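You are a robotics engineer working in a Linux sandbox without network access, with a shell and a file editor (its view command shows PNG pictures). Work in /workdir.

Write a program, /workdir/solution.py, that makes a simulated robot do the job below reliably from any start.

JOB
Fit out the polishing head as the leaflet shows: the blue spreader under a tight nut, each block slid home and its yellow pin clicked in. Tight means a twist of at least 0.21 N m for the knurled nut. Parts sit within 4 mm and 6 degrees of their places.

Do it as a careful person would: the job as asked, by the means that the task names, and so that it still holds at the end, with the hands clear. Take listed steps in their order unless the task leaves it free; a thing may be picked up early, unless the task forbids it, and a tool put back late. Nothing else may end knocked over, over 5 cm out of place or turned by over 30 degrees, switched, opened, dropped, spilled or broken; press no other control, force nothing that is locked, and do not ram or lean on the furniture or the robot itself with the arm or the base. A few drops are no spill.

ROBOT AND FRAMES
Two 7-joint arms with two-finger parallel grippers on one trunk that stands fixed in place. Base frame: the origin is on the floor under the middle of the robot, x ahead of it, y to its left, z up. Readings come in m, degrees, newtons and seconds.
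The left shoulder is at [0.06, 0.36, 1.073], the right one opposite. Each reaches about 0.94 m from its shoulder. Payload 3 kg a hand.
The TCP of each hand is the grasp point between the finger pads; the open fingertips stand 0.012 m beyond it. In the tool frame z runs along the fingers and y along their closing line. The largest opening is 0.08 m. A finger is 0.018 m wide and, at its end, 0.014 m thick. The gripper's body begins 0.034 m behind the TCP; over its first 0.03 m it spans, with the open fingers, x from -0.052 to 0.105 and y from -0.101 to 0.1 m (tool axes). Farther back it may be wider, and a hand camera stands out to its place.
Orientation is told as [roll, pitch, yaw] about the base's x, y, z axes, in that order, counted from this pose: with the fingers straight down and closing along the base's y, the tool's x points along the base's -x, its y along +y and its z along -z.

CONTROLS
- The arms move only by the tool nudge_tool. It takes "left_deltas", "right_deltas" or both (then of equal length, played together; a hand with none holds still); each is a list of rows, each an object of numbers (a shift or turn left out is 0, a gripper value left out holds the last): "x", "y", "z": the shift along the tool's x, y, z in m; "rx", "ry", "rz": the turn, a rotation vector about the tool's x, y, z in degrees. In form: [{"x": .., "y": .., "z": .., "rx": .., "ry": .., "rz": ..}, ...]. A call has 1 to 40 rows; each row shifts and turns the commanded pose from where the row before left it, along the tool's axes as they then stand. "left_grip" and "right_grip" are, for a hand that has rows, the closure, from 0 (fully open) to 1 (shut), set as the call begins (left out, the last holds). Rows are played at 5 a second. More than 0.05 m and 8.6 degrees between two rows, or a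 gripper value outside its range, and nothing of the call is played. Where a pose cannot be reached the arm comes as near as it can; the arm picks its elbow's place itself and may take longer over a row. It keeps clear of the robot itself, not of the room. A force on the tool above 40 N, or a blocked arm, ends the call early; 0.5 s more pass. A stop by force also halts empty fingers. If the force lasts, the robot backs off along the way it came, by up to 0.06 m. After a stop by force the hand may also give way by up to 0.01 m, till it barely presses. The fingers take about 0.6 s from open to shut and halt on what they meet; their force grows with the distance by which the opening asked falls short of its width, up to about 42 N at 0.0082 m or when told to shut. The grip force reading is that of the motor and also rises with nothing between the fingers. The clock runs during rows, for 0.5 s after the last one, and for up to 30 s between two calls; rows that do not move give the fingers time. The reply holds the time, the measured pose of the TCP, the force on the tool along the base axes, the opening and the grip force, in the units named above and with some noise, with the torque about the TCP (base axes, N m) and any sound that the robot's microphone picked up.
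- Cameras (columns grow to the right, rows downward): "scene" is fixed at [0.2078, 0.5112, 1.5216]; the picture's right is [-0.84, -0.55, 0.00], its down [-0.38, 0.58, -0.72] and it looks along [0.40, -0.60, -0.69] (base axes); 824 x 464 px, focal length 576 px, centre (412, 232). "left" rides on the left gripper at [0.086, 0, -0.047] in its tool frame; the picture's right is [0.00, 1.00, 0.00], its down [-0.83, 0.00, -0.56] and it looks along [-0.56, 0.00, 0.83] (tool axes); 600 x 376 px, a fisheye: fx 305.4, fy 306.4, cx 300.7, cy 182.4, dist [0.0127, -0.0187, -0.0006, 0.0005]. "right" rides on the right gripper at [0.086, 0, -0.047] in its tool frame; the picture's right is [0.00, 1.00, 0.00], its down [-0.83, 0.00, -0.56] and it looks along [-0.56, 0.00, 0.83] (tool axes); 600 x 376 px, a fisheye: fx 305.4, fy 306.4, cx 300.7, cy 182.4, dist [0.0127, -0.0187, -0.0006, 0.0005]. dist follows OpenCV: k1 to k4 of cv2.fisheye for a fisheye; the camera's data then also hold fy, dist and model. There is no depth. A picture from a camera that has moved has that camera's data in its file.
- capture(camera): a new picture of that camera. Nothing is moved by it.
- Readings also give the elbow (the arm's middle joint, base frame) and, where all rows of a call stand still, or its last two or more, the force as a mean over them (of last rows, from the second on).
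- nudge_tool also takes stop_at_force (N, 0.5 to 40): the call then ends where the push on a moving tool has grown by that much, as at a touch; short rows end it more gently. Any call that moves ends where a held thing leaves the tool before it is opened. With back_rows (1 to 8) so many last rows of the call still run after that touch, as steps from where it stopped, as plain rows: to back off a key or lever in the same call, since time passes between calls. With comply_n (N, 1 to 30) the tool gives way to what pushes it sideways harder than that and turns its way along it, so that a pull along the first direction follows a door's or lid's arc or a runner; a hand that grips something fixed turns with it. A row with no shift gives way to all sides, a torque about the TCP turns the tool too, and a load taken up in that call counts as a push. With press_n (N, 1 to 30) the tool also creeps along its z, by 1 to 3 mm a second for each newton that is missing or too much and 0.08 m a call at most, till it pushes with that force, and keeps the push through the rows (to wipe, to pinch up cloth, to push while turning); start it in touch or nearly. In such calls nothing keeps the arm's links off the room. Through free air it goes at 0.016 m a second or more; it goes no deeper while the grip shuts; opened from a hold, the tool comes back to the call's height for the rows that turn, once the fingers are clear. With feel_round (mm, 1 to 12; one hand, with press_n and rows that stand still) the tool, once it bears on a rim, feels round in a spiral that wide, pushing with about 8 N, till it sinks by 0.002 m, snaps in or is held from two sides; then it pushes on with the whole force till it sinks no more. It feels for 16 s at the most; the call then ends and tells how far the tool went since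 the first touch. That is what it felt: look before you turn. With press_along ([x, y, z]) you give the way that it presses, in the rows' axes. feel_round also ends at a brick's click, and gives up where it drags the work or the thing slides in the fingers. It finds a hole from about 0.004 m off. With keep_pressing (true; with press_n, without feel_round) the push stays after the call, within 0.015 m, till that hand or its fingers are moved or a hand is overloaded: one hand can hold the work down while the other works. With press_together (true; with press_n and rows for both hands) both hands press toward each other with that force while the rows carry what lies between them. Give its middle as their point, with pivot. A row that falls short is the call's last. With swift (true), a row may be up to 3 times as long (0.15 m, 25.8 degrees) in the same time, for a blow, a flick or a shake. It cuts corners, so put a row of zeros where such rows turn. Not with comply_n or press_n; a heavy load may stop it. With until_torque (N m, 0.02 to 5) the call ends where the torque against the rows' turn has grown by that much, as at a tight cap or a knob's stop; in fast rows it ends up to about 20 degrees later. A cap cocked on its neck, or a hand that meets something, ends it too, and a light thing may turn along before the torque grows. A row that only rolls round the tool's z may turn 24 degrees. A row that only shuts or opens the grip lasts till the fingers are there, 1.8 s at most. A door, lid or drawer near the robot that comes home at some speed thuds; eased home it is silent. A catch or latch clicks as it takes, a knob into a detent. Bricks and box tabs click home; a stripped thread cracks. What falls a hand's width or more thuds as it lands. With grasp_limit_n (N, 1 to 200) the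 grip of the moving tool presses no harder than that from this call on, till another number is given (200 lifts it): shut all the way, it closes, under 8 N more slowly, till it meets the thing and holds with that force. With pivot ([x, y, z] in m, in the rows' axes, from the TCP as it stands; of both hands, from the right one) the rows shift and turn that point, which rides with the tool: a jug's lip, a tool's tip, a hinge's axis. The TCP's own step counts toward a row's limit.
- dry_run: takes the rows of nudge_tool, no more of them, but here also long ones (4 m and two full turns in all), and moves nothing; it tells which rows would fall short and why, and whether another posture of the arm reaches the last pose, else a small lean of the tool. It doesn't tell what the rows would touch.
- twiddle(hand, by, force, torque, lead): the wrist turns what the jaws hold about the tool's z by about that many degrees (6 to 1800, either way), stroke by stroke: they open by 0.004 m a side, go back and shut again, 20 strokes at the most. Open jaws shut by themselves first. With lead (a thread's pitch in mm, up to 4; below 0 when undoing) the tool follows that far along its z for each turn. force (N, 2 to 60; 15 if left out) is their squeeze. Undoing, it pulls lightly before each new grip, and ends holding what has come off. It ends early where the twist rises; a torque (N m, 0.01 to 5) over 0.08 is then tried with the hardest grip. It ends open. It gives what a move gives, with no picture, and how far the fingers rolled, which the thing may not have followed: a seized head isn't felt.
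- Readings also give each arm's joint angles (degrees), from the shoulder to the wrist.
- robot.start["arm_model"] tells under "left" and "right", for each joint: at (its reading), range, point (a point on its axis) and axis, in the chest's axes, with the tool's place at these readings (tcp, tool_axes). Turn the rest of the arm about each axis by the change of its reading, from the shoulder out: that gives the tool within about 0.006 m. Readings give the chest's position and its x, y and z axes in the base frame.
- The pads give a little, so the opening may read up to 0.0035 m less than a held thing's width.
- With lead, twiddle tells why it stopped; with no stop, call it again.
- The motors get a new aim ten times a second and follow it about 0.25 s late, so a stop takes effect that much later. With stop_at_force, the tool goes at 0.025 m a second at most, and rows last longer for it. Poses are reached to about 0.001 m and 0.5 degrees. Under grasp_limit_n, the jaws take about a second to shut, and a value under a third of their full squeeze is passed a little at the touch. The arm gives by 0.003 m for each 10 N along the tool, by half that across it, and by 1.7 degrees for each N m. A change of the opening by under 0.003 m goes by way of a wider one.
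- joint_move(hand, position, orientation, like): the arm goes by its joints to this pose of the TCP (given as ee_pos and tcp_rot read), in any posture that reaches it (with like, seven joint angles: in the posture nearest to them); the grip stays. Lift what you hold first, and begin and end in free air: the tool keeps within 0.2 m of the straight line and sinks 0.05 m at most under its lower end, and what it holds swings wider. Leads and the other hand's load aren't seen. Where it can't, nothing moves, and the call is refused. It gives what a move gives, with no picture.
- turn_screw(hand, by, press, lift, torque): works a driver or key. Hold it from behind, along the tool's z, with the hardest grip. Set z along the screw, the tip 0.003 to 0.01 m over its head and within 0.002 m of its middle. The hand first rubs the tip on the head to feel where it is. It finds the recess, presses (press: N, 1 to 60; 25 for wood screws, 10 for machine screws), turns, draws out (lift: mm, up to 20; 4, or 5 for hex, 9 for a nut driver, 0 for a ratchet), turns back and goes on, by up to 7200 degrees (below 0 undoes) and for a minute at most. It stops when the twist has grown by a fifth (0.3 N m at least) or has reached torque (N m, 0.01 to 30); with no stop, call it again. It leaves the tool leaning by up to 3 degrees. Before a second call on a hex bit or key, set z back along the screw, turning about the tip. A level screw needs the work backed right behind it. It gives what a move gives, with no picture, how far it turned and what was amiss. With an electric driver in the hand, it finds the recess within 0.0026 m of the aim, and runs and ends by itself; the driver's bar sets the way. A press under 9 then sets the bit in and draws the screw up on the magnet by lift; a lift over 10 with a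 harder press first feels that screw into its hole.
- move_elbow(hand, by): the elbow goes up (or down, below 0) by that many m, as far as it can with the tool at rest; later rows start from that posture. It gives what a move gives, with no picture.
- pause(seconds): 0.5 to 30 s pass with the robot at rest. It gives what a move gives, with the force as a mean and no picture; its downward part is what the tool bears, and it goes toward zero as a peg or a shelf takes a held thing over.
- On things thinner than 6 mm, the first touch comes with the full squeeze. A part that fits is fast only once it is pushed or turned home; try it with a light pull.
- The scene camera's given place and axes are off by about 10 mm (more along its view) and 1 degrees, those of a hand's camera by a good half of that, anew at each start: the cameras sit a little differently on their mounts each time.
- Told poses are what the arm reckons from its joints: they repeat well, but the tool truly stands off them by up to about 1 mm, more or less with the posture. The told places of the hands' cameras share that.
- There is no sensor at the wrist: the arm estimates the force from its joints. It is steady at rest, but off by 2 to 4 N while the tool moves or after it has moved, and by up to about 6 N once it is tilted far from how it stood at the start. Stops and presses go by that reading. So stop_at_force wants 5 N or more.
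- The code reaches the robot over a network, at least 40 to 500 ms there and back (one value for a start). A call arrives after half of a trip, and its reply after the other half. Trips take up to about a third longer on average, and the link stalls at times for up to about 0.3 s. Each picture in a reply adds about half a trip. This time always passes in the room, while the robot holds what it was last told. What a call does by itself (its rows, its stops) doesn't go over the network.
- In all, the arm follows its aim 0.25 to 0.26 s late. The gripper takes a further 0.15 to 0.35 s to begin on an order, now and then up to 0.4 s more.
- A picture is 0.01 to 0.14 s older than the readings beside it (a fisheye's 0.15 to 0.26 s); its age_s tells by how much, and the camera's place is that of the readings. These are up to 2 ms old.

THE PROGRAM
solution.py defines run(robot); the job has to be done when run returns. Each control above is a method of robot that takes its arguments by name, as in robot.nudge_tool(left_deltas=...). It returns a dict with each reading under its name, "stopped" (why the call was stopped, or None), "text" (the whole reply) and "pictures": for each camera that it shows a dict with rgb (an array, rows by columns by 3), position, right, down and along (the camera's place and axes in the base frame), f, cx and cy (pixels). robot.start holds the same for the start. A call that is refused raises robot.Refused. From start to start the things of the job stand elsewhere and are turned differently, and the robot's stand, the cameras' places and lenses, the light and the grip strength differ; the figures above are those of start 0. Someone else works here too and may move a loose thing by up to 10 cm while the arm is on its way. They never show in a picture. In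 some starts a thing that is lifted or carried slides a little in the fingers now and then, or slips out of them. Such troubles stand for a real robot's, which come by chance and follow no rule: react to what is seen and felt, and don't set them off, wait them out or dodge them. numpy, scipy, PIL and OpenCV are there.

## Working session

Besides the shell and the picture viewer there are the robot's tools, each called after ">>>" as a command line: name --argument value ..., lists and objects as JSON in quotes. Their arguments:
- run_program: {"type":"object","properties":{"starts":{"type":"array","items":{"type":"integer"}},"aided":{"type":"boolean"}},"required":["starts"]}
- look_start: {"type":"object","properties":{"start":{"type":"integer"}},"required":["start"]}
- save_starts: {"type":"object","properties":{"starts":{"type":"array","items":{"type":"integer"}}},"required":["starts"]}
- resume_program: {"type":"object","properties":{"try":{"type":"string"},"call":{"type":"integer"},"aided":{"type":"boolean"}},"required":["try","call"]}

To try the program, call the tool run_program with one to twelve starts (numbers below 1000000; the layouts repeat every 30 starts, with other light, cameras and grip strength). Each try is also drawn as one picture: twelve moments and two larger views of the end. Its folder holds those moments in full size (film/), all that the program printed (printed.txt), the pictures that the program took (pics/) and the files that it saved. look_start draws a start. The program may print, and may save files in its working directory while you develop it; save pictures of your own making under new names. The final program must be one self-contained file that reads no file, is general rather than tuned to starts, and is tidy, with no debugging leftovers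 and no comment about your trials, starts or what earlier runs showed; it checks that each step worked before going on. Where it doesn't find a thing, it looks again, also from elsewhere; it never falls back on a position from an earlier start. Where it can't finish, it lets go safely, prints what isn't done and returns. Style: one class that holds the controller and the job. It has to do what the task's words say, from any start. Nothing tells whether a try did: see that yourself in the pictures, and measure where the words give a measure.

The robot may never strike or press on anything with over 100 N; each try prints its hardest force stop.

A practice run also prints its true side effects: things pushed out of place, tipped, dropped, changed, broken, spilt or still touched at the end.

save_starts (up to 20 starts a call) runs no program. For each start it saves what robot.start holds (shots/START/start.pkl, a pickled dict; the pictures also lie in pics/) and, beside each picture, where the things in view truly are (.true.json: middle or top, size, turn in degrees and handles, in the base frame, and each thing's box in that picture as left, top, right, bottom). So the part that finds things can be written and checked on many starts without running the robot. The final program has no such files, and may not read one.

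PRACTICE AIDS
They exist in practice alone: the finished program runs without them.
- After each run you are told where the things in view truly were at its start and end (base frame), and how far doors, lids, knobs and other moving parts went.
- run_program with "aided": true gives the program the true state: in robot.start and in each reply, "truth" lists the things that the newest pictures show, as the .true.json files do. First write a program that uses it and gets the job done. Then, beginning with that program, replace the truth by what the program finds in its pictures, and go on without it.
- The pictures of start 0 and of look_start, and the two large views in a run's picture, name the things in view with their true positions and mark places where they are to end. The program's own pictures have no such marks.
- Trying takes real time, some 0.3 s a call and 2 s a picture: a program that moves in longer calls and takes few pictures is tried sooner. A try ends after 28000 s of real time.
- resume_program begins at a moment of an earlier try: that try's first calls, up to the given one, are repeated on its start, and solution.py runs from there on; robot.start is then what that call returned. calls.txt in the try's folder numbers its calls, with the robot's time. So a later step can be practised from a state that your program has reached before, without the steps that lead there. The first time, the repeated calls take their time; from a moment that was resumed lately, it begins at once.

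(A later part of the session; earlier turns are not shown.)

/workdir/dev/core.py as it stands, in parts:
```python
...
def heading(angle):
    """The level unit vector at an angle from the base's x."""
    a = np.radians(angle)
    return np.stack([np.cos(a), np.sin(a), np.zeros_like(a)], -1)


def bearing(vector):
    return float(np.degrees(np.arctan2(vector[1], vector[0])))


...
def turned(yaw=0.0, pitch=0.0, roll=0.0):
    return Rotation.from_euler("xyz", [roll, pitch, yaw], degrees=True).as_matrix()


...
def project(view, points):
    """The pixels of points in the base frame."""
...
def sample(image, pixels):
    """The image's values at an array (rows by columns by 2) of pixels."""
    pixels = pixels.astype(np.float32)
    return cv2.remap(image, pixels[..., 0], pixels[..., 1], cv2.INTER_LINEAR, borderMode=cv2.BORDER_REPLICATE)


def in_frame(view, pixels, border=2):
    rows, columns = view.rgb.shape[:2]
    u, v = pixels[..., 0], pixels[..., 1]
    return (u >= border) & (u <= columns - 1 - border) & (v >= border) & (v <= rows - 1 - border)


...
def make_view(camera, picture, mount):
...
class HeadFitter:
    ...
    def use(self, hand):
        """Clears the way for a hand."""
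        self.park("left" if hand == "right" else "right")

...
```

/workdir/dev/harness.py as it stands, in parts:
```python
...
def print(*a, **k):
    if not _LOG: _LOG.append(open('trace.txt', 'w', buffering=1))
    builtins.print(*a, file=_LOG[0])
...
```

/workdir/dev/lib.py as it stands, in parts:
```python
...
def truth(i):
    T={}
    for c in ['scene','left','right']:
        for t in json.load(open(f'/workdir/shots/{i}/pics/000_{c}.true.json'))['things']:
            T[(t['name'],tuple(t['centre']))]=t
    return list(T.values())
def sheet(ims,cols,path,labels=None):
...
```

>>> run_program --starts '[1,2,6,7,12,20,24,28]' --aided true

```text
start 1: the program ran to its end; ended at 86 s after 34 calls; force stops 0; side effects: none; picture: runs/009_start1/film.png
truly, at the start (base frame, m): water spreader middle [0.679, 0.221, 0.724], turned -12.0 degrees; abrasive block middle [0.644, -0.011, 0.738], turned -11.0 degrees; abrasive block middle [0.744, 0.071, 0.738], turned 19.0 degrees; abrasive block middle [0.598, 0.203, 0.738], turned -27.0 degrees; abrasive block middle [0.772, 0.157, 0.741], turned 141.0 degrees; knurled nut middle [0.773, 0.27, 0.728], turned 168.0 degrees; locking pin middle [0.627, -0.144, 0.747], turned -80.0 degrees; locking pin middle [0.634, -0.184, 0.747], turned -80.0 degrees; locking pin middle [0.641, -0.223, 0.747], turned -80.0 degrees; locking pin middle [0.649, -0.262, 0.747], turned -80.0 degrees; pin rack middle [0.638, -0.203, 0.731], turned -80.0 degrees; laid stone strip middle [0.855, 0.207, 0.728], turned 44.0 degrees; laid stone strip middle [0.858, 0.312, 0.728], turned 44.0 degrees; laid stone strip middle [0.868, 0.259, 0.728], turned -46.0 degrees; laid stone strip middle [0.879, 0.206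, 0.728], turned 44.0 degrees; laid stone strip middle [0.866, 0.154, 0.728], turned -46.0 degrees
truly, at the end (base frame, m): water spreader middle [0.679, 0.221, 0.724], turned -12.0 degrees; abrasive block middle [0.644, -0.011, 0.738], turned -11.0 degrees; abrasive block middle [0.744, 0.071, 0.738], turned 19.0 degrees; abrasive block middle [0.598, 0.203, 0.738], turned -27.0 degrees; abrasive block middle [0.772, 0.157, 0.741], turned 141.0 degrees; knurled nut middle [0.773, 0.27, 0.728], turned 168.0 degrees; locking pin middle [0.627, -0.144, 0.747], turned -80.0 degrees; locking pin middle [0.634, -0.184, 0.747], turned -80.0 degrees; locking pin middle [0.641, -0.223, 0.747], turned -80.0 degrees; locking pin middle [0.649, -0.262, 0.747], turned -80.0 degrees; pin rack middle [0.638, -0.203, 0.731], turned -80.0 degrees

start 2: the program ran to its end; ended at 80 s after 34 calls; force stops 0; side effects: none; picture: runs/009_start2/film.png
truly, at the start (base frame, m): water spreader middle [0.689, 0.108, 0.724], turned -23.0 degrees; abrasive block middle [0.558, 0.091, 0.738], turned 29.0 degrees; abrasive block middle [0.653, 0.353, 0.738], turned -89.0 degrees; abrasive block middle [0.552, 0.332, 0.738], turned 13.0 degrees; abrasive block middle [0.574, 0.219, 0.738], turned -20.0 degrees; knurled nut middle [0.502, 0.169, 0.728], turned -152.0 degrees; locking pin middle [0.494, -0.035, 0.747], turned -64.0 degrees; locking pin middle [0.511, -0.071, 0.747], turned -64.0 degrees; locking pin middle [0.529, -0.107, 0.747], turned -64.0 degrees; locking pin middle [0.546, -0.143, 0.747], turned -64.0 degrees; pin rack middle [0.52, -0.089, 0.731], turned -64.0 degrees; laid stone strip middle [0.755, 0.307, 0.728], turned 44.0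 degrees; laid stone strip middle [0.766, 0.254, 0.728], turned -46.0 degrees; laid stone strip middle [0.753, 0.202, 0.728], turned 44.0 degrees; laid stone strip middle [0.768, 0.359, 0.728], turned -46.0 degrees; laid stone strip middle [0.779, 0.306, 0.728], turned 44.0 degrees
truly, at the end (base frame, m): water spreader middle [0.689, 0.108, 0.724], turned -23.0 degrees; abrasive block middle [0.558, 0.091, 0.738], turned 29.0 degrees; abrasive block middle [0.653, 0.353, 0.738], turned -89.0 degrees; abrasive block middle [0.552, 0.332, 0.738], turned 13.0 degrees; abrasive block middle [0.574, 0.219, 0.738], turned -20.0 degrees; knurled nut middle [0.502, 0.169, 0.728], turned -152.0 degrees; locking pin middle [0.494, -0.035, 0.747], turned -64.0 degrees; locking pin middle [0.511, -0.071, 0.747], turned -64.0 degrees; locking pin middle [0.529, -0.107, 0.747], turned -64.0 degrees; locking pin middle [0.546, -0.143, 0.747], turned -64.0 degrees; pin rack middle [0.52, -0.089, 0.731], turned -64.0 degrees

start 6: the program ran to its end; ended at 87 s after 34 calls; force stops 0; side effects: none; picture: runs/009_start6/film.png
truly, at the start (base frame, m): water spreader middle [0.617, -0.03, 0.724], turned -4.0 degrees; abrasive block middle [0.562, 0.208, 0.738], turned 162.0 degrees; abrasive block middle [0.516, -0.113, 0.738], turned 170.0 degrees; abrasive block middle [0.521, 0.038, 0.738], turned 36.0 degrees; abrasive block middle [0.62, 0.081, 0.738], turned -124.0 degrees; knurled nut middle [0.613, -0.302, 0.728], turned 122.0 degrees; locking pin middle [0.522, -0.208, 0.747], turned -88.0 degrees; locking pin middle [0.523, -0.248, 0.747], turned -88.0 degrees; locking pin middle [0.524, -0.288, 0.747], turned -88.0 degrees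; locking pin middle [0.526, -0.328, 0.747], turned -88.0 degrees; pin rack middle [0.524, -0.268, 0.731], turned -88.0 degrees; laid stone strip middle [0.755, 0.157, 0.728], turned 44.0 degrees; laid stone strip middle [0.766, 0.104, 0.728], turned -46.0 degrees; laid stone strip middle [0.768, 0.209, 0.728], turned -46.0 degrees; laid stone strip middle [0.779, 0.156, 0.728], turned 44.0 degrees; laid stone strip middle [0.753, 0.052, 0.728], turned 44.0 degrees
truly, at the end (base frame, m): water spreader middle [0.617, -0.03, 0.724], turned -4.0 degrees; abrasive block middle [0.562, 0.208, 0.738], turned 162.0 degrees; abrasive block middle [0.516, -0.113, 0.738], turned 170.0 degrees; abrasive block middle [0.521, 0.038, 0.738], turned 36.0 degrees; abrasive block middle [0.62, 0.081, 0.738], turned -124.0 degrees; knurled nut middle [0.613, -0.302, 0.728], turned 122.0 degrees; locking pin middle [0.522, -0.208, 0.747], turned -88.0 degrees; locking pin middle [0.523, -0.248, 0.747], turned -88.0 degrees; locking pin middle [0.524, -0.288, 0.747], turned -88.0 degrees; locking pin middle [0.526, -0.328, 0.747], turned -88.0 degrees; pin rack middle [0.524, -0.268, 0.731], turned -88.0 degrees

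start 7: the program ran to its end; ended at 77 s after 34 calls; force stops 0; side effects: none; picture: runs/009_start7/film.png
truly, at the start (base frame, m): water spreader middle [0.681, 0.012, 0.724], turned -89.0 degrees; abrasive block middle [0.58, 0.123, 0.738], turned -73.0 degrees; abrasive block middle [0.651, -0.078, 0.738], turned -66.0 degrees; abrasive block middle [0.605, 0.019, 0.738], turned 161.0 degrees; abrasive block middle [0.701, 0.099, 0.738], turned 110.0 degrees; knurled nut middle [0.796, -0.095, 0.728], turned 100.0 degrees; locking pin middle [0.577, -0.237, 0.747], turned -71.0 degrees; locking pin middle [0.59, -0.275, 0.747], turned -71.0 degrees; locking pin middle [0.602, -0.313, 0.747], turned -71.0 degrees; locking pin middle [0.615, -0.351, 0.747], turned -71.0 degrees; pin rack middle [0.596, -0.294, 0.731], turned -71.0 degrees; laid stone strip middle [0.805, 0.107, 0.728], turned 44.0 degrees
truly, at the end (base frame, m): water spreader middle [0.681, 0.012, 0.724], turned -89.0 degrees; abrasive block middle [0.58, 0.123, 0.738], turned -73.0 degrees; abrasive block middle [0.651, -0.078, 0.738], turned -66.0 degrees; abrasive block middle [0.605, 0.019, 0.738], turned 161.0 degrees; abrasive block middle [0.701, 0.099, 0.738], turned 110.0 degrees; knurled nut middle [0.796, -0.095, 0.728], turned 100.0 degrees; locking pin middle [0.577, -0.237, 0.747], turned -71.0 degrees; locking pin middle [0.59, -0.275, 0.747], turned -71.0 degrees; locking pin middle [0.602, -0.313, 0.747], turned -71.0 degrees; locking pin middle [0.615, -0.351, 0.747], turned -71.0 degrees; pin rack middle [0.596, -0.294, 0.731], turned -71.0 degrees

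start 12: the program ran to its end; ended at 76 s after 34 calls; force stops 0; side effects: none; picture: runs/009_start12/film.png
truly, at the start (base frame, m): water spreader middle [0.578, 0.089, 0.724], turned -19.0 degrees; abrasive block middle [0.701, 0.118, 0.738], turned -65.0 degrees; abrasive block middle [0.59, 0.367, 0.738], turned 66.0 degrees; abrasive block middle [0.615, 0.261, 0.738], turned -9.0 degrees; abrasive block middle [0.673, 0.34, 0.738], turned -60.0 degrees; knurled nut middle [0.697, 0.229, 0.728], turned -47.0 degrees; locking pin middle [0.604, 0.007, 0.747], turned -70.0 degrees; locking pin middle [0.617, -0.031, 0.747], turned -70.0 degrees; locking pin middle [0.631, -0.068, 0.747], turned -70.0 degrees; locking pin middle [0.645, -0.106, 0.747], turned -70.0 degrees; pin rack middle [0.624, -0.049, 0.731], turned -70.0 degrees
truly, at the end (base frame, m): water spreader middle [0.578, 0.089, 0.724], turned -19.0 degrees; abrasive block middle [0.701, 0.118, 0.738], turned -65.0 degrees; abrasive block middle [0.59, 0.367, 0.738], turned 66.0 degrees; abrasive block middle [0.615, 0.261, 0.738], turned -9.0 degrees; abrasive block middle [0.673, 0.34, 0.738], turned -60.0 degrees; knurled nut middle [0.697, 0.229, 0.728], turned -47.0 degrees; locking pin middle [0.604, 0.007, 0.747], turned -70.0 degrees; locking pin middle [0.617, -0.031, 0.747], turned -70.0 degrees; locking pin middle [0.631, -0.068, 0.747], turned -70.0 degrees; locking pin middle [0.645, -0.106, 0.747], turned -70.0 degrees

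start 20: the program ran to its end; ended at 83 s after 34 calls; force stops 0; side effects: none; picture: runs/009_start20/film.png
truly, at the start (base frame, m): water spreader middle [0.65, 0.118, 0.724], turned -2.0 degrees; abrasive block middle [0.721, -0.167, 0.738], turned -168.0 degrees; abrasive block middle [0.61, 0.194, 0.738], turned 114.0 degrees; abrasive block middle [0.78, 0.107, 0.738], turned 2.0 degrees; abrasive block middle [0.739, 0.236, 0.738], turned 1.0 degrees; knurled nut middle [0.634, 0.341, 0.728], turned 73.0 degrees; locking pin middle [0.612, -0.028, 0.747], turned -88.0 degrees; locking pin middle [0.613, -0.068, 0.747], turned -88.0 degrees; locking pin middle [0.615, -0.108, 0.747], turned -88.0 degrees; locking pin middle [0.616, -0.148, 0.747], turned -88.0 degrees; pin rack middle [0.614, -0.088, 0.731], turned -88.0 degrees; laid stone strip middle [0.855, 0.307, 0.728], turned 44.0 degrees; laid stone strip middle [0.866, 0.254, 0.728], turned -46.0 degrees; laid stone strip middle [0.853, 0.202, 0.728], turned 44.0 degrees; laid stone strip middle [0.868, 0.359, 0.728], turned -46.0 degrees; laid stone strip middle [0.879, 0.306, 0.728], turned 44.0 degrees
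truly, at the end (base frame, m): water spreader middle [0.65, 0.118, 0.724], turned -2.0 degrees; abrasive block middle [0.721, -0.167, 0.738], turned -168.0 degrees; abrasive block middle [0.61, 0.194, 0.738], turned 114.0 degrees; abrasive block middle [0.78, 0.107, 0.738], turned 2.0 degrees; abrasive block middle [0.739, 0.236, 0.738], turned 1.0 degrees; knurled nut middle [0.634, 0.341, 0.728], turned 73.0 degrees; locking pin middle [0.612, -0.028, 0.747], turned -88.0 degrees; locking pin middle [0.613, -0.068, 0.747], turned -88.0 degrees; locking pin middle [0.615, -0.108, 0.747], turned -88.0 degrees; locking pin middle [0.616, -0.148, 0.747], turned -88.0 degrees

start 24: the program ran to its end; ended at 76 s after 34 calls; force stops 0; side effects: none; picture: runs/009_start24/film.png
truly, at the start (base frame, m): water spreader middle [0.734, 0.004, 0.724], turned -130.0 degrees; abrasive block middle [0.531, -0.014, 0.738], turned 44.0 degrees; abrasive block middle [0.612, 0.092, 0.738], turned -91.0 degrees; abrasive block middle [0.508, 0.204, 0.738], turned 22.0 degrees; abrasive block middle [0.591, 0.201, 0.738], turned -73.0 degrees; knurled nut middle [0.618, 0.021, 0.728], turned -84.0 degrees; locking pin middle [0.575, -0.1, 0.747], turned -80.0 degrees; locking pin middle [0.582, -0.139, 0.747], turned -80.0 degrees; locking pin middle [0.589, -0.179, 0.747], turned -80.0 degrees; locking pin middle [0.596, -0.218, 0.747], turned -80.0 degrees; laid stone strip middle [0.755, 0.207, 0.728], turned 44.0 degrees; laid stone strip middle [0.768, 0.259, 0.728], turned -46.0 degrees; laid stone strip middle [0.758, 0.312, 0.728], turned 44.0 degrees; laid stone strip middle [0.779, 0.206, 0.728], turned 44.0 degrees; laid stone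 strip middle [0.781, 0.312, 0.728], turned 44.0 degrees; laid stone strip middle [0.792, 0.259, 0.728], turned -46.0 degrees
truly, at the end (base frame, m): water spreader middle [0.734, 0.004, 0.724], turned -130.0 degrees; abrasive block middle [0.531, -0.014, 0.738], turned 44.0 degrees; abrasive block middle [0.612, 0.092, 0.738], turned -91.0 degrees; abrasive block middle [0.508, 0.204, 0.738], turned 22.0 degrees; abrasive block middle [0.591, 0.201, 0.738], turned -73.0 degrees; knurled nut middle [0.618, 0.021, 0.728], turned -84.0 degrees; locking pin middle [0.575, -0.1, 0.747], turned -80.0 degrees; locking pin middle [0.582, -0.139, 0.747], turned -80.0 degrees; locking pin middle [0.589, -0.179, 0.747], turned -80.0 degrees; locking pin middle [0.596, -0.218, 0.747], turned -80.0 degrees; pin rack middle [0.586, -0.159, 0.731], turned -80.0 degrees

start 28: the program ran to its end; ended at 82 s after 34 calls; force stops 0; side effects: none; picture: runs/009_start28/film.png
truly, at the start (base frame, m): water spreader middle [0.789, -0.012, 0.724], turned 42.0 degrees; abrasive block middle [0.585, -0.201, 0.738], turned 22.0 degrees; abrasive block middle [0.484, 0.257, 0.738], turned -98.0 degrees; abrasive block middle [0.505, 0.107, 0.738], turned -111.0 degrees; abrasive block middle [0.636, 0.182, 0.738], turned -102.0 degrees; knurled nut middle [0.553, -0.023, 0.728], turned 145.0 degrees; locking pin middle [0.497, -0.141, 0.747], turned -88.0 degrees; locking pin middle [0.498, -0.181, 0.747], turned -88.0 degrees; locking pin middle [0.5, -0.221, 0.747], turned -88.0 degrees; locking pin middle [0.501, -0.261, 0.747], turned -88.0 degrees; laid stone strip middle [0.755, 0.207, 0.728], turned 44.0 degrees; laid stone strip middle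 [0.766, 0.154, 0.728], turned -46.0 degrees; laid stone strip middle [0.753, 0.102, 0.728], turned 44.0 degrees; laid stone strip middle [0.779, 0.206, 0.728], turned 44.0 degrees; laid stone strip middle [0.768, 0.259, 0.728], turned -46.0 degrees; laid stone strip middle [0.79, 0.153, 0.728], turned -46.0 degrees
truly, at the end (base frame, m): water spreader middle [0.789, -0.012, 0.724], turned 42.0 degrees; abrasive block middle [0.585, -0.201, 0.738], turned 22.0 degrees; abrasive block middle [0.484, 0.257, 0.738], turned -98.0 degrees; abrasive block middle [0.505, 0.107, 0.738], turned -111.0 degrees; abrasive block middle [0.636, 0.182, 0.738], turned -102.0 degrees; knurled nut middle [0.553, -0.023, 0.728], turned 145.0 degrees; locking pin middle [0.497, -0.141, 0.747], turned -88.0 degrees; locking pin middle [0.498, -0.181, 0.747], turned -88.0 degrees; locking pin middle [0.5, -0.221, 0.747], turned -88.0 degrees; locking pin middle [0.501, -0.261, 0.747], turned -88.0 degrees; pin rack middle [0.499, -0.201, 0.731], turned -88.0 degrees
```

```bash
cd /workdir/dev; grep -h "calibrated\|Trace\|Error" ../runs/009*/trace.txt | cut -c1-170; cat > data.py <<'E'
import glob, pickle, numpy as np, lib
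from core import *
def load(run):
    d=glob.glob(f'/workdir/runs/{run}')[0]
    L=pickle.load(open(d+'/log.pkl','rb')); E=pickle.load(open(d+'/extra.pkl','rb'))
    V=[make_view(l['cam'],l['pic'],E['mount'][l['cam']]) for l in L]
    return V,L,E,int(d.split('start')[1])
RUNS=['008_start13','008_start15']+[f'009_start{i}' for i in (1,2,6,7,12,20,24,28)]
E
python - <<'E'
from data import *
ims=[];lab=[]
for r in RUNS:
    V,L,E,i=load(r); c,yaw=E['heads']['right']
    for t in lib.truth(i):
        if t['name'] in ('water spreader','knurled nut','abrasive block','locking pin'):
            d=np.hypot(*(np.array(t['centre'])-c)[:2])
            if d<0.15: print(i,t['name'],round(d*1000),round(bearing(np.array(t['centre'])-c)),t['yaw'],end=' | ')
    print()
    for k in (6,13): ims.append(V[k].rgb); lab.append(f'{i} {k}')
lib.sheet([cv2.resize(m,(450,282),interpolation=cv2.INTER_AREA) for m in ims],4,'/workdir/v/a.png',lab)
E
```

```text
right calibrated 5 18 18 [ 0.7946 -0.1246  0.7629 44.9533] [4.6 9.8 6. ] [0.02 0.04 0.17] 0.11
left calibrated 5 18 18 [ 0.794  -0.1258  0.7647 44.9069] [ 3.9 -0.  -5.2] [-0.2   0.27  0.07] 0.11
right calibrated 5 19 19 [ 7.44600e-01 -2.61000e-02  7.63400e-01  4.46393e+01] [-1.2 -6.3 -6.2] [-0.53  0.1   0.57] 0.12
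left calibrated 5 20 20 [ 7.45100e-01 -2.58000e-02  7.63800e-01  4.48673e+01] [-2.5 -1.9 -4.7] [-0.02  0.45 -0.27] 0.12
right calibrated 5 17 17 [ 6.95100e-01 -2.62000e-02  7.63700e-01  4.50115e+01] [-0.   2.6  3.4] [-0.35  0.18  0.07] 0.11
left calibrated 5 19 19 [ 6.95600e-01 -2.57000e-02  7.65000e-01  4.51843e+01] [ 3.5 -1.5 -2.5] [ 0.02  0.03 -0.31] 0.13
right calibrated 5 20 20 [ 7.9460e-01 -2.4500e-02  7.6380e-01  4.4917e+01] [-1.6  7.7 -1.1] [ 0.56 -0.39  0.14] 0.14
left calibrated 5 20 20 [ 7.94000e-01 -2.54000e-02  7.63900e-01  4.48504e+01] [-4.6 -2.1 -2.9] [-0.47 -0.24  0.32] 0.11
right calibrated 5 18 18 [ 0.6958 -0.1246  0.7639 44.9126] [-1.8  1.8  2.2] [ 0.54 -0.13  0.51] 0.19
left calibrated 5 19 19 [ 0.695  -0.1237  0.764  44.8287] [ 4.   2.9 -1.1] [0.14 0.41 0.57] 0.16
right calibrated 5 19 19 [ 0.6943 -0.1257  0.7624 45.2548] [-1.1  3.1 -2.4] [ 0.63  0.45 -0.35] 0.11
left calibrated 5 18 18 [ 0.6947 -0.126   0.764  45.1758] [ 0.4 -1.3  8.8] [-0.52  0.38  0.36] 0.14
right calibrated 5 18 18 [ 0.6957 -0.1751  0.7632 44.9727] [ 7.  -0.2 -5.7] [-0.21 -0.29 -0.41] 0.09
left calibrated 5 19 19 [ 0.6959 -0.1744  0.7644 44.9889] [ 10.    8.  -11.9] [-0.3   0.19 -0.37] 0.13
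right calibrated 5 18 18 [ 0.7448 -0.224   0.7636 44.6887] [ 1.6 -1.2 -4. ] [-0.13  0.79  0.34] 0.13
left calibrated 5 17 17 [ 0.7441 -0.2256  0.764  44.9386] [ 4.4 -6.7 -8.7] [0.37 0.27 0.08] 0.21
13 locking pin 144 -169 -71.0 | 13 locking pin 144 -153 -71.0 | 
15 water spreader 138 49 -124.0 | 15 abrasive block 133 -137 -75.0 | 

2 water spreader 134 93 -23.0 | 

7 knurled nut 139 68 100.0 | 
12 locking pin 144 167 -70.0 | 12 locking pin 128 -178 -70.0 | 12 locking pin 121 -160 -70.0 | 12 locking pin 128 -141 -70.0 | 
20 abrasive block 132 96 2.0 | 
24 water spreader 134 73 -130.0 | 24 locking pin 123 168 -80.0 | 24 locking pin 115 -173 -80.0 | 24 locking pin 120 -153 -80.0 | 24 locking pin 137 -137 -80.0 | 
28 water spreader 148 50 42.0 | 28 abrasive block 133 -145 22.0 | 
```

View /workdir/v/a.png

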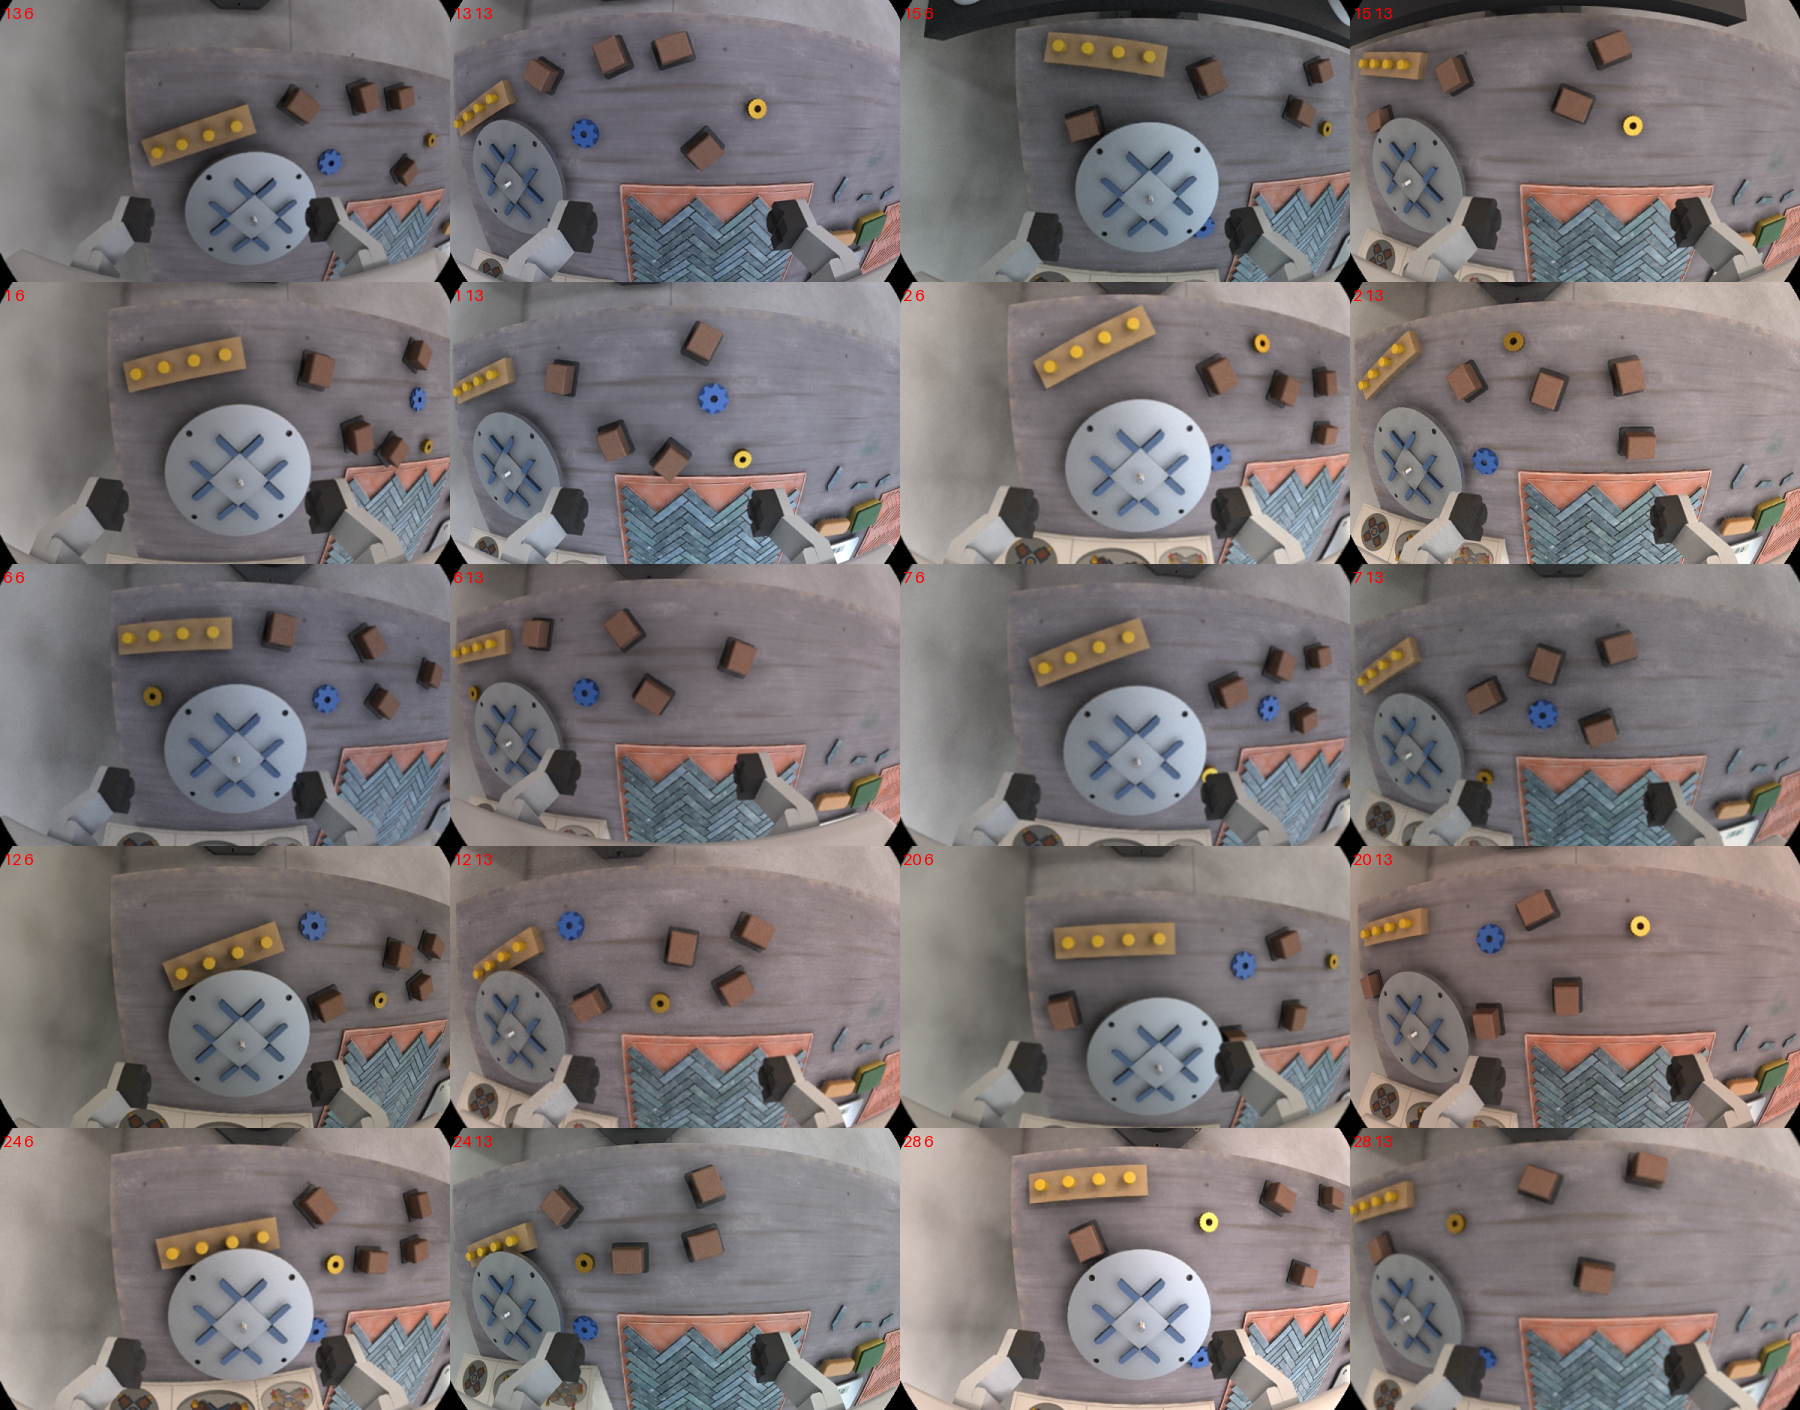

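```bash
cd /workdir/dev; cat > t10.py <<'E'
from data import *
import matplotlib; matplotlib.use('Agg'); import matplotlib.pyplot as plt
def chroma(rgb):
    l=np.log(cv2.GaussianBlur(rgb.astype(np.float32),(0,0),0.8)+6)
    return np.dstack([l[...,0]-l[...,1],l[...,1]-l[...,2],l.mean(2)])
S={}
def add(k,v,C,P,ref):
    uv=project(v,P); ok=in_frame(v,uv,20)&(uv[...,1]<250)
    if ok.all(): S.setdefault(k,[]).append(sample(C,uv[None])[0]-ref)
for r in RUNS:
    V,L,E,i=load(r); c,yaw=E['heads']['right']; T=lib.truth(i); refs=[]
    for v in V[:-1]:
        C=chroma(v.rgb)
        P=c+[0,0,-0.044]+(0.16*heading(np.arange(90,270,3.)))
        uv=project(v,P); ok=in_frame(v,uv)
        tab=np.median(sample(C,uv[None])[0][ok],0) if ok.sum()>15 else np.full(3,np.nan)
        ref=np.median(C[:260].reshape(-1,3),0)
        refs.append(np.r_[tab,ref])
        cam=v.origin
        for t in T:
            p=np.array(t['centre']); top=np.r_[p[:2],t['foot_top_z'][1]]
            ring=heading(np.arange(0,360,45.))
            e=heading(bearing(cam-p))
            if np.hypot(*(p-c)[:2])<0.15 and t['name']!='locking pin': continue
            if t['name']=='abrasive block':
                add('brick top',v,C,top+0.009*ring,ref)
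                for a,h in ((0,.021),(90,.017),(180,.021),(270,.017)):
                    n=heading(t['yaw']+a); q=p+h*n+[0,0,0.003]; d=(cam-q)/np.linalg.norm(cam-q)
                    if n@d>0.35: add('brick side',v,C,q+np.array([[0,0,-.005],[0,0,.005]]),ref)
                    if n@d>0.1: add('plate',v,C,np.r_[(p+(h+.004)*n)[:2],0.7245][None],ref)
            if t['name']=='knurled nut':
                add('nut top',v,C,top+0.010*ring,ref)
                if e@(cam-p)/np.linalg.norm(cam-p)>0.4: add('nut side',v,C,(p+0.015*e)[None],ref)
            if t['name']=='water spreader': add('spreader',v,C,top+0.012*ring,ref)
            if t['name']=='locking pin':
                add('pin top',v,C,top+0.003*ring,ref)
                if e@(cam-p)/np.linalg.norm(cam-p)>0.4: add('pin side',v,C,(top+0.008*e-[0,0,.008])[None],ref)
            if t['name']=='pin rack':
                add('rack',v,C,top+np.array([-.075,.075])[:,None]*heading(t['yaw']),ref)
        add('rail',v,C,c+np.array([[.045,.0235,.009],[-.045,.0235,.009]])@turned(yaw).T,ref)
        add('disc',v,C,c+0.085*heading(yaw+45+90*np.arange(4.)),ref)
        add('table',v,C,P[ok][::6],ref) if ok.any() else 0
    if i in (13,6): print(np.round(refs,2))
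fig,ax=plt.subplots(1,2,figsize=(18,9))
for k,s in S.items():
    s=np.concatenate(s); ax[0].plot(s[:,0],s[:,1],'.',ms=2,label=k); ax[1].plot(s[:,0]+s[:,1],s[:,2],'.',ms=2)
    print(k,len(s),np.percentile(s,[5,50,95],axis=0).T.round(2).tolist())
ax[0].legend(markerscale=8); ax[0].grid(); ax[1].grid(); plt.tight_layout(); plt.savefig('/workdir/v/a.png',dpi=85)
E
python t10.py
```

```text
Traceback (most recent call last):
  File "/workdir/dev/t10.py", line 2, in <module>
    import matplotlib; matplotlib.use('Agg'); import matplotlib.pyplot as plt
    ^^^^^^^^^^^^^^^^^
ModuleNotFoundError: No module named 'matplotlib'
```

View /workdir/v/a.png

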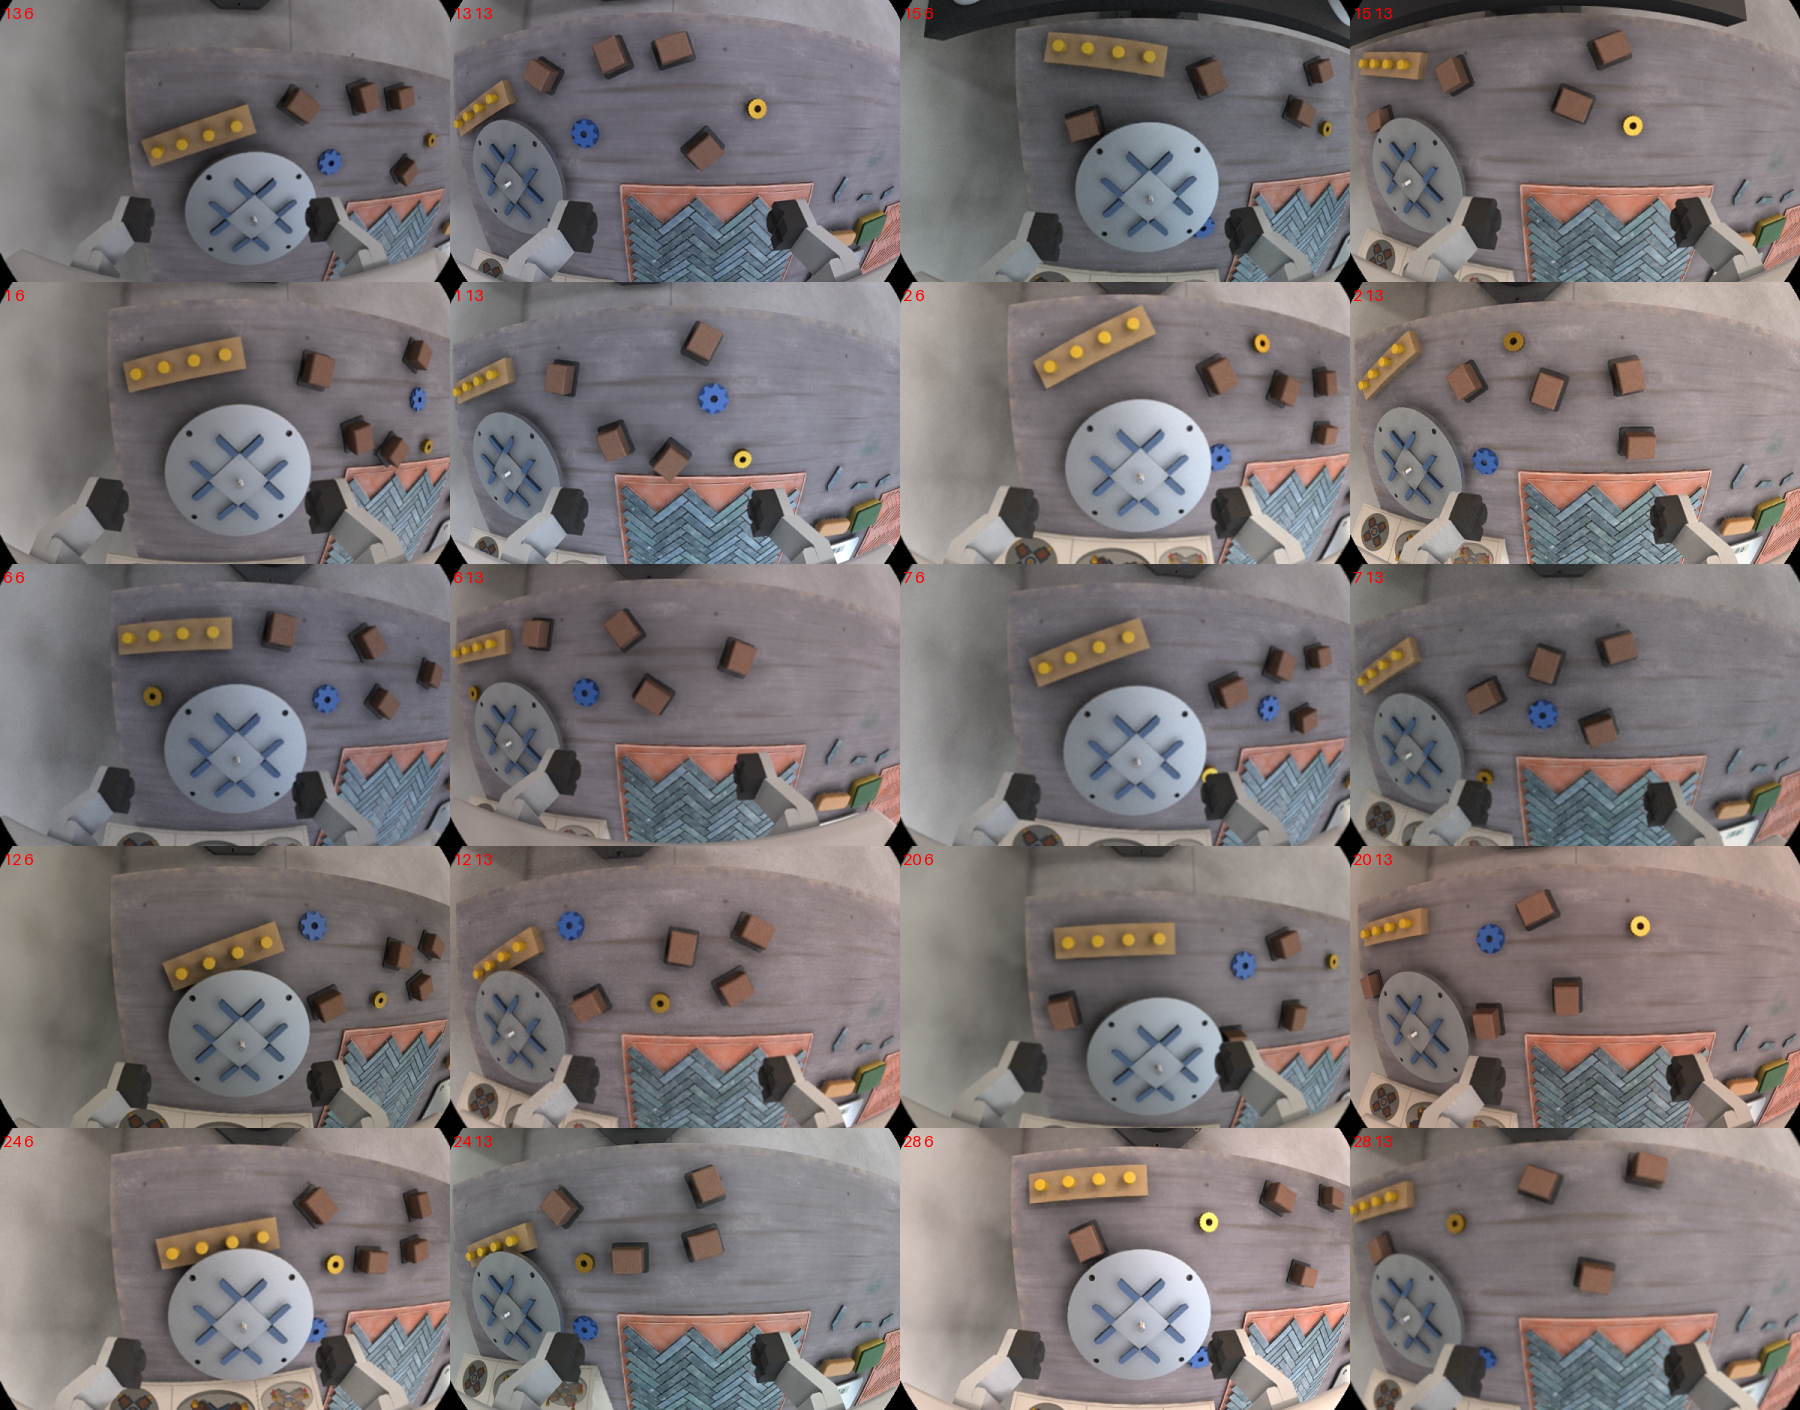

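```bash
cd /workdir/dev; python - <<'E'
s=open('t10.py').read()
s=s.replace("import matplotlib; matplotlib.use('Agg'); import matplotlib.pyplot as plt\n","")
s=s[:s.index("fig,ax")]+'''
im=np.full((700,800,3),255,np.uint8)
cols=[(0,0,200),(0,120,255),(0,0,0),(0,160,0),(160,160,0),(255,0,0),(200,0,200),(120,0,120),(100,100,100),(255,150,150),(0,200,200),(50,80,150)]
X=lambda a:int(400+a*380); Y=lambda b:int(520-b*260)
for g in np.arange(-1,2.1,.25):
    cv2.line(im,(X(g),0),(X(g),700),(220,)*3); cv2.line(im,(0,Y(g)),(800,Y(g)),(220,)*3); cv2.putText(im,f'{g}',(X(g),695),0,.4,(0,0,0)); cv2.putText(im,f'{g}',(0,Y(g)),0,.4,(0,0,0))
for n,(k,s) in enumerate(S.items()):
    s=np.concatenate(s)
    for a,b,_ in s[::max(1,len(s)//700)]: cv2.circle(im,(X(a),Y(b)),1,cols[n],-1)
    cv2.putText(im,k,(40,20+18*n),0,.5,cols[n],1)
    print(k,len(s),np.percentile(s,[5,50,95],axis=0).T.round(2).tolist())
cv2.imwrite('/workdir/v/a.png',im)
'''
s=s.replace("if i in (13,6): print(np.round(refs,2))","if i in (6,): print(np.round(refs,2))")
open('t10.py','w').write(s)
E
python t10.py
```

```text
[[ 0.01 -0.09  4.66  0.01 -0.05  4.77]
 [ 0.01 -0.1   4.55  0.   -0.09  4.74]
 [ 0.02 -0.08  4.34 -0.01 -0.08  4.75]
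 [ 0.01 -0.11  4.71 -0.04 -0.09  4.72]
 [ 0.01 -0.1   4.41  0.   -0.07  4.74]
 [ 0.01 -0.09  4.46 -0.01 -0.08  4.8 ]
 [ 0.01 -0.09  4.57  0.01 -0.07  4.71]
 [ 0.01 -0.1   4.59  0.01 -0.08  4.8 ]
 [ 0.07 -0.04  4.43  0.07 -0.04  4.68]
 [ 0.07 -0.05  4.63  0.07 -0.04  4.74]
 [ 0.07 -0.03  4.35  0.06 -0.03  4.74]
 [ 0.07 -0.04  4.33  0.06 -0.04  4.74]
 [ 0.07 -0.04  4.45  0.05 -0.03  4.84]
 [ 0.07 -0.04  4.52  0.07 -0.04  4.76]
 [ 0.07 -0.04  4.44  0.07 -0.05  4.67]]
brick top 1576 [[0.21, 0.23, 0.25], [0.14, 0.18, 0.2], [-0.29, -0.14, -0.02]]
brick side 420 [[0.19, 0.26, 0.3], [0.13, 0.2, 0.25], [-1.27, -1.04, -0.54]]
plate 416 [[-0.05, -0.0, 0.08], [-0.03, 0.02, 0.08], [-1.62, -1.06, -0.61]]
nut top 416 [[-0.05, 0.15, 0.26], [0.29, 0.82, 1.09], [-0.45, 0.11, 0.58]]
nut side 54 [[0.12, 0.26, 0.34], [0.21, 0.91, 1.16], [-1.36, -1.12, -0.62]]
pin side 235 [[0.18, 0.22, 0.28], [1.23, 1.34, 1.44], [-0.89, -0.47, -0.28]]
spreader 416 [[-0.48, -0.34, -0.25], [-0.49, -0.41, -0.36], [-0.23, 0.01, 0.1]]
pin top 2256 [[0.17, 0.19, 0.22], [0.86, 1.16, 1.3], [-0.21, -0.07, 0.11]]
rail 190 [[-0.27, -0.23, -0.17], [-0.26, -0.23, -0.19], [-0.4, -0.21, -0.03]]
disc 152 [[-0.1, -0.05, -0.01], [-0.04, 0.01, 0.04], [-0.04, 0.16, 0.54]]
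table 334 [[-0.01, 0.01, 0.21], [-0.04, -0.01, 0.32], [-0.74, -0.14, 0.09]]
rack 42 [[0.17, 0.18, 0.21], [0.3, 0.36, 1.24], [-0.42, -0.1, 0.03]]
```

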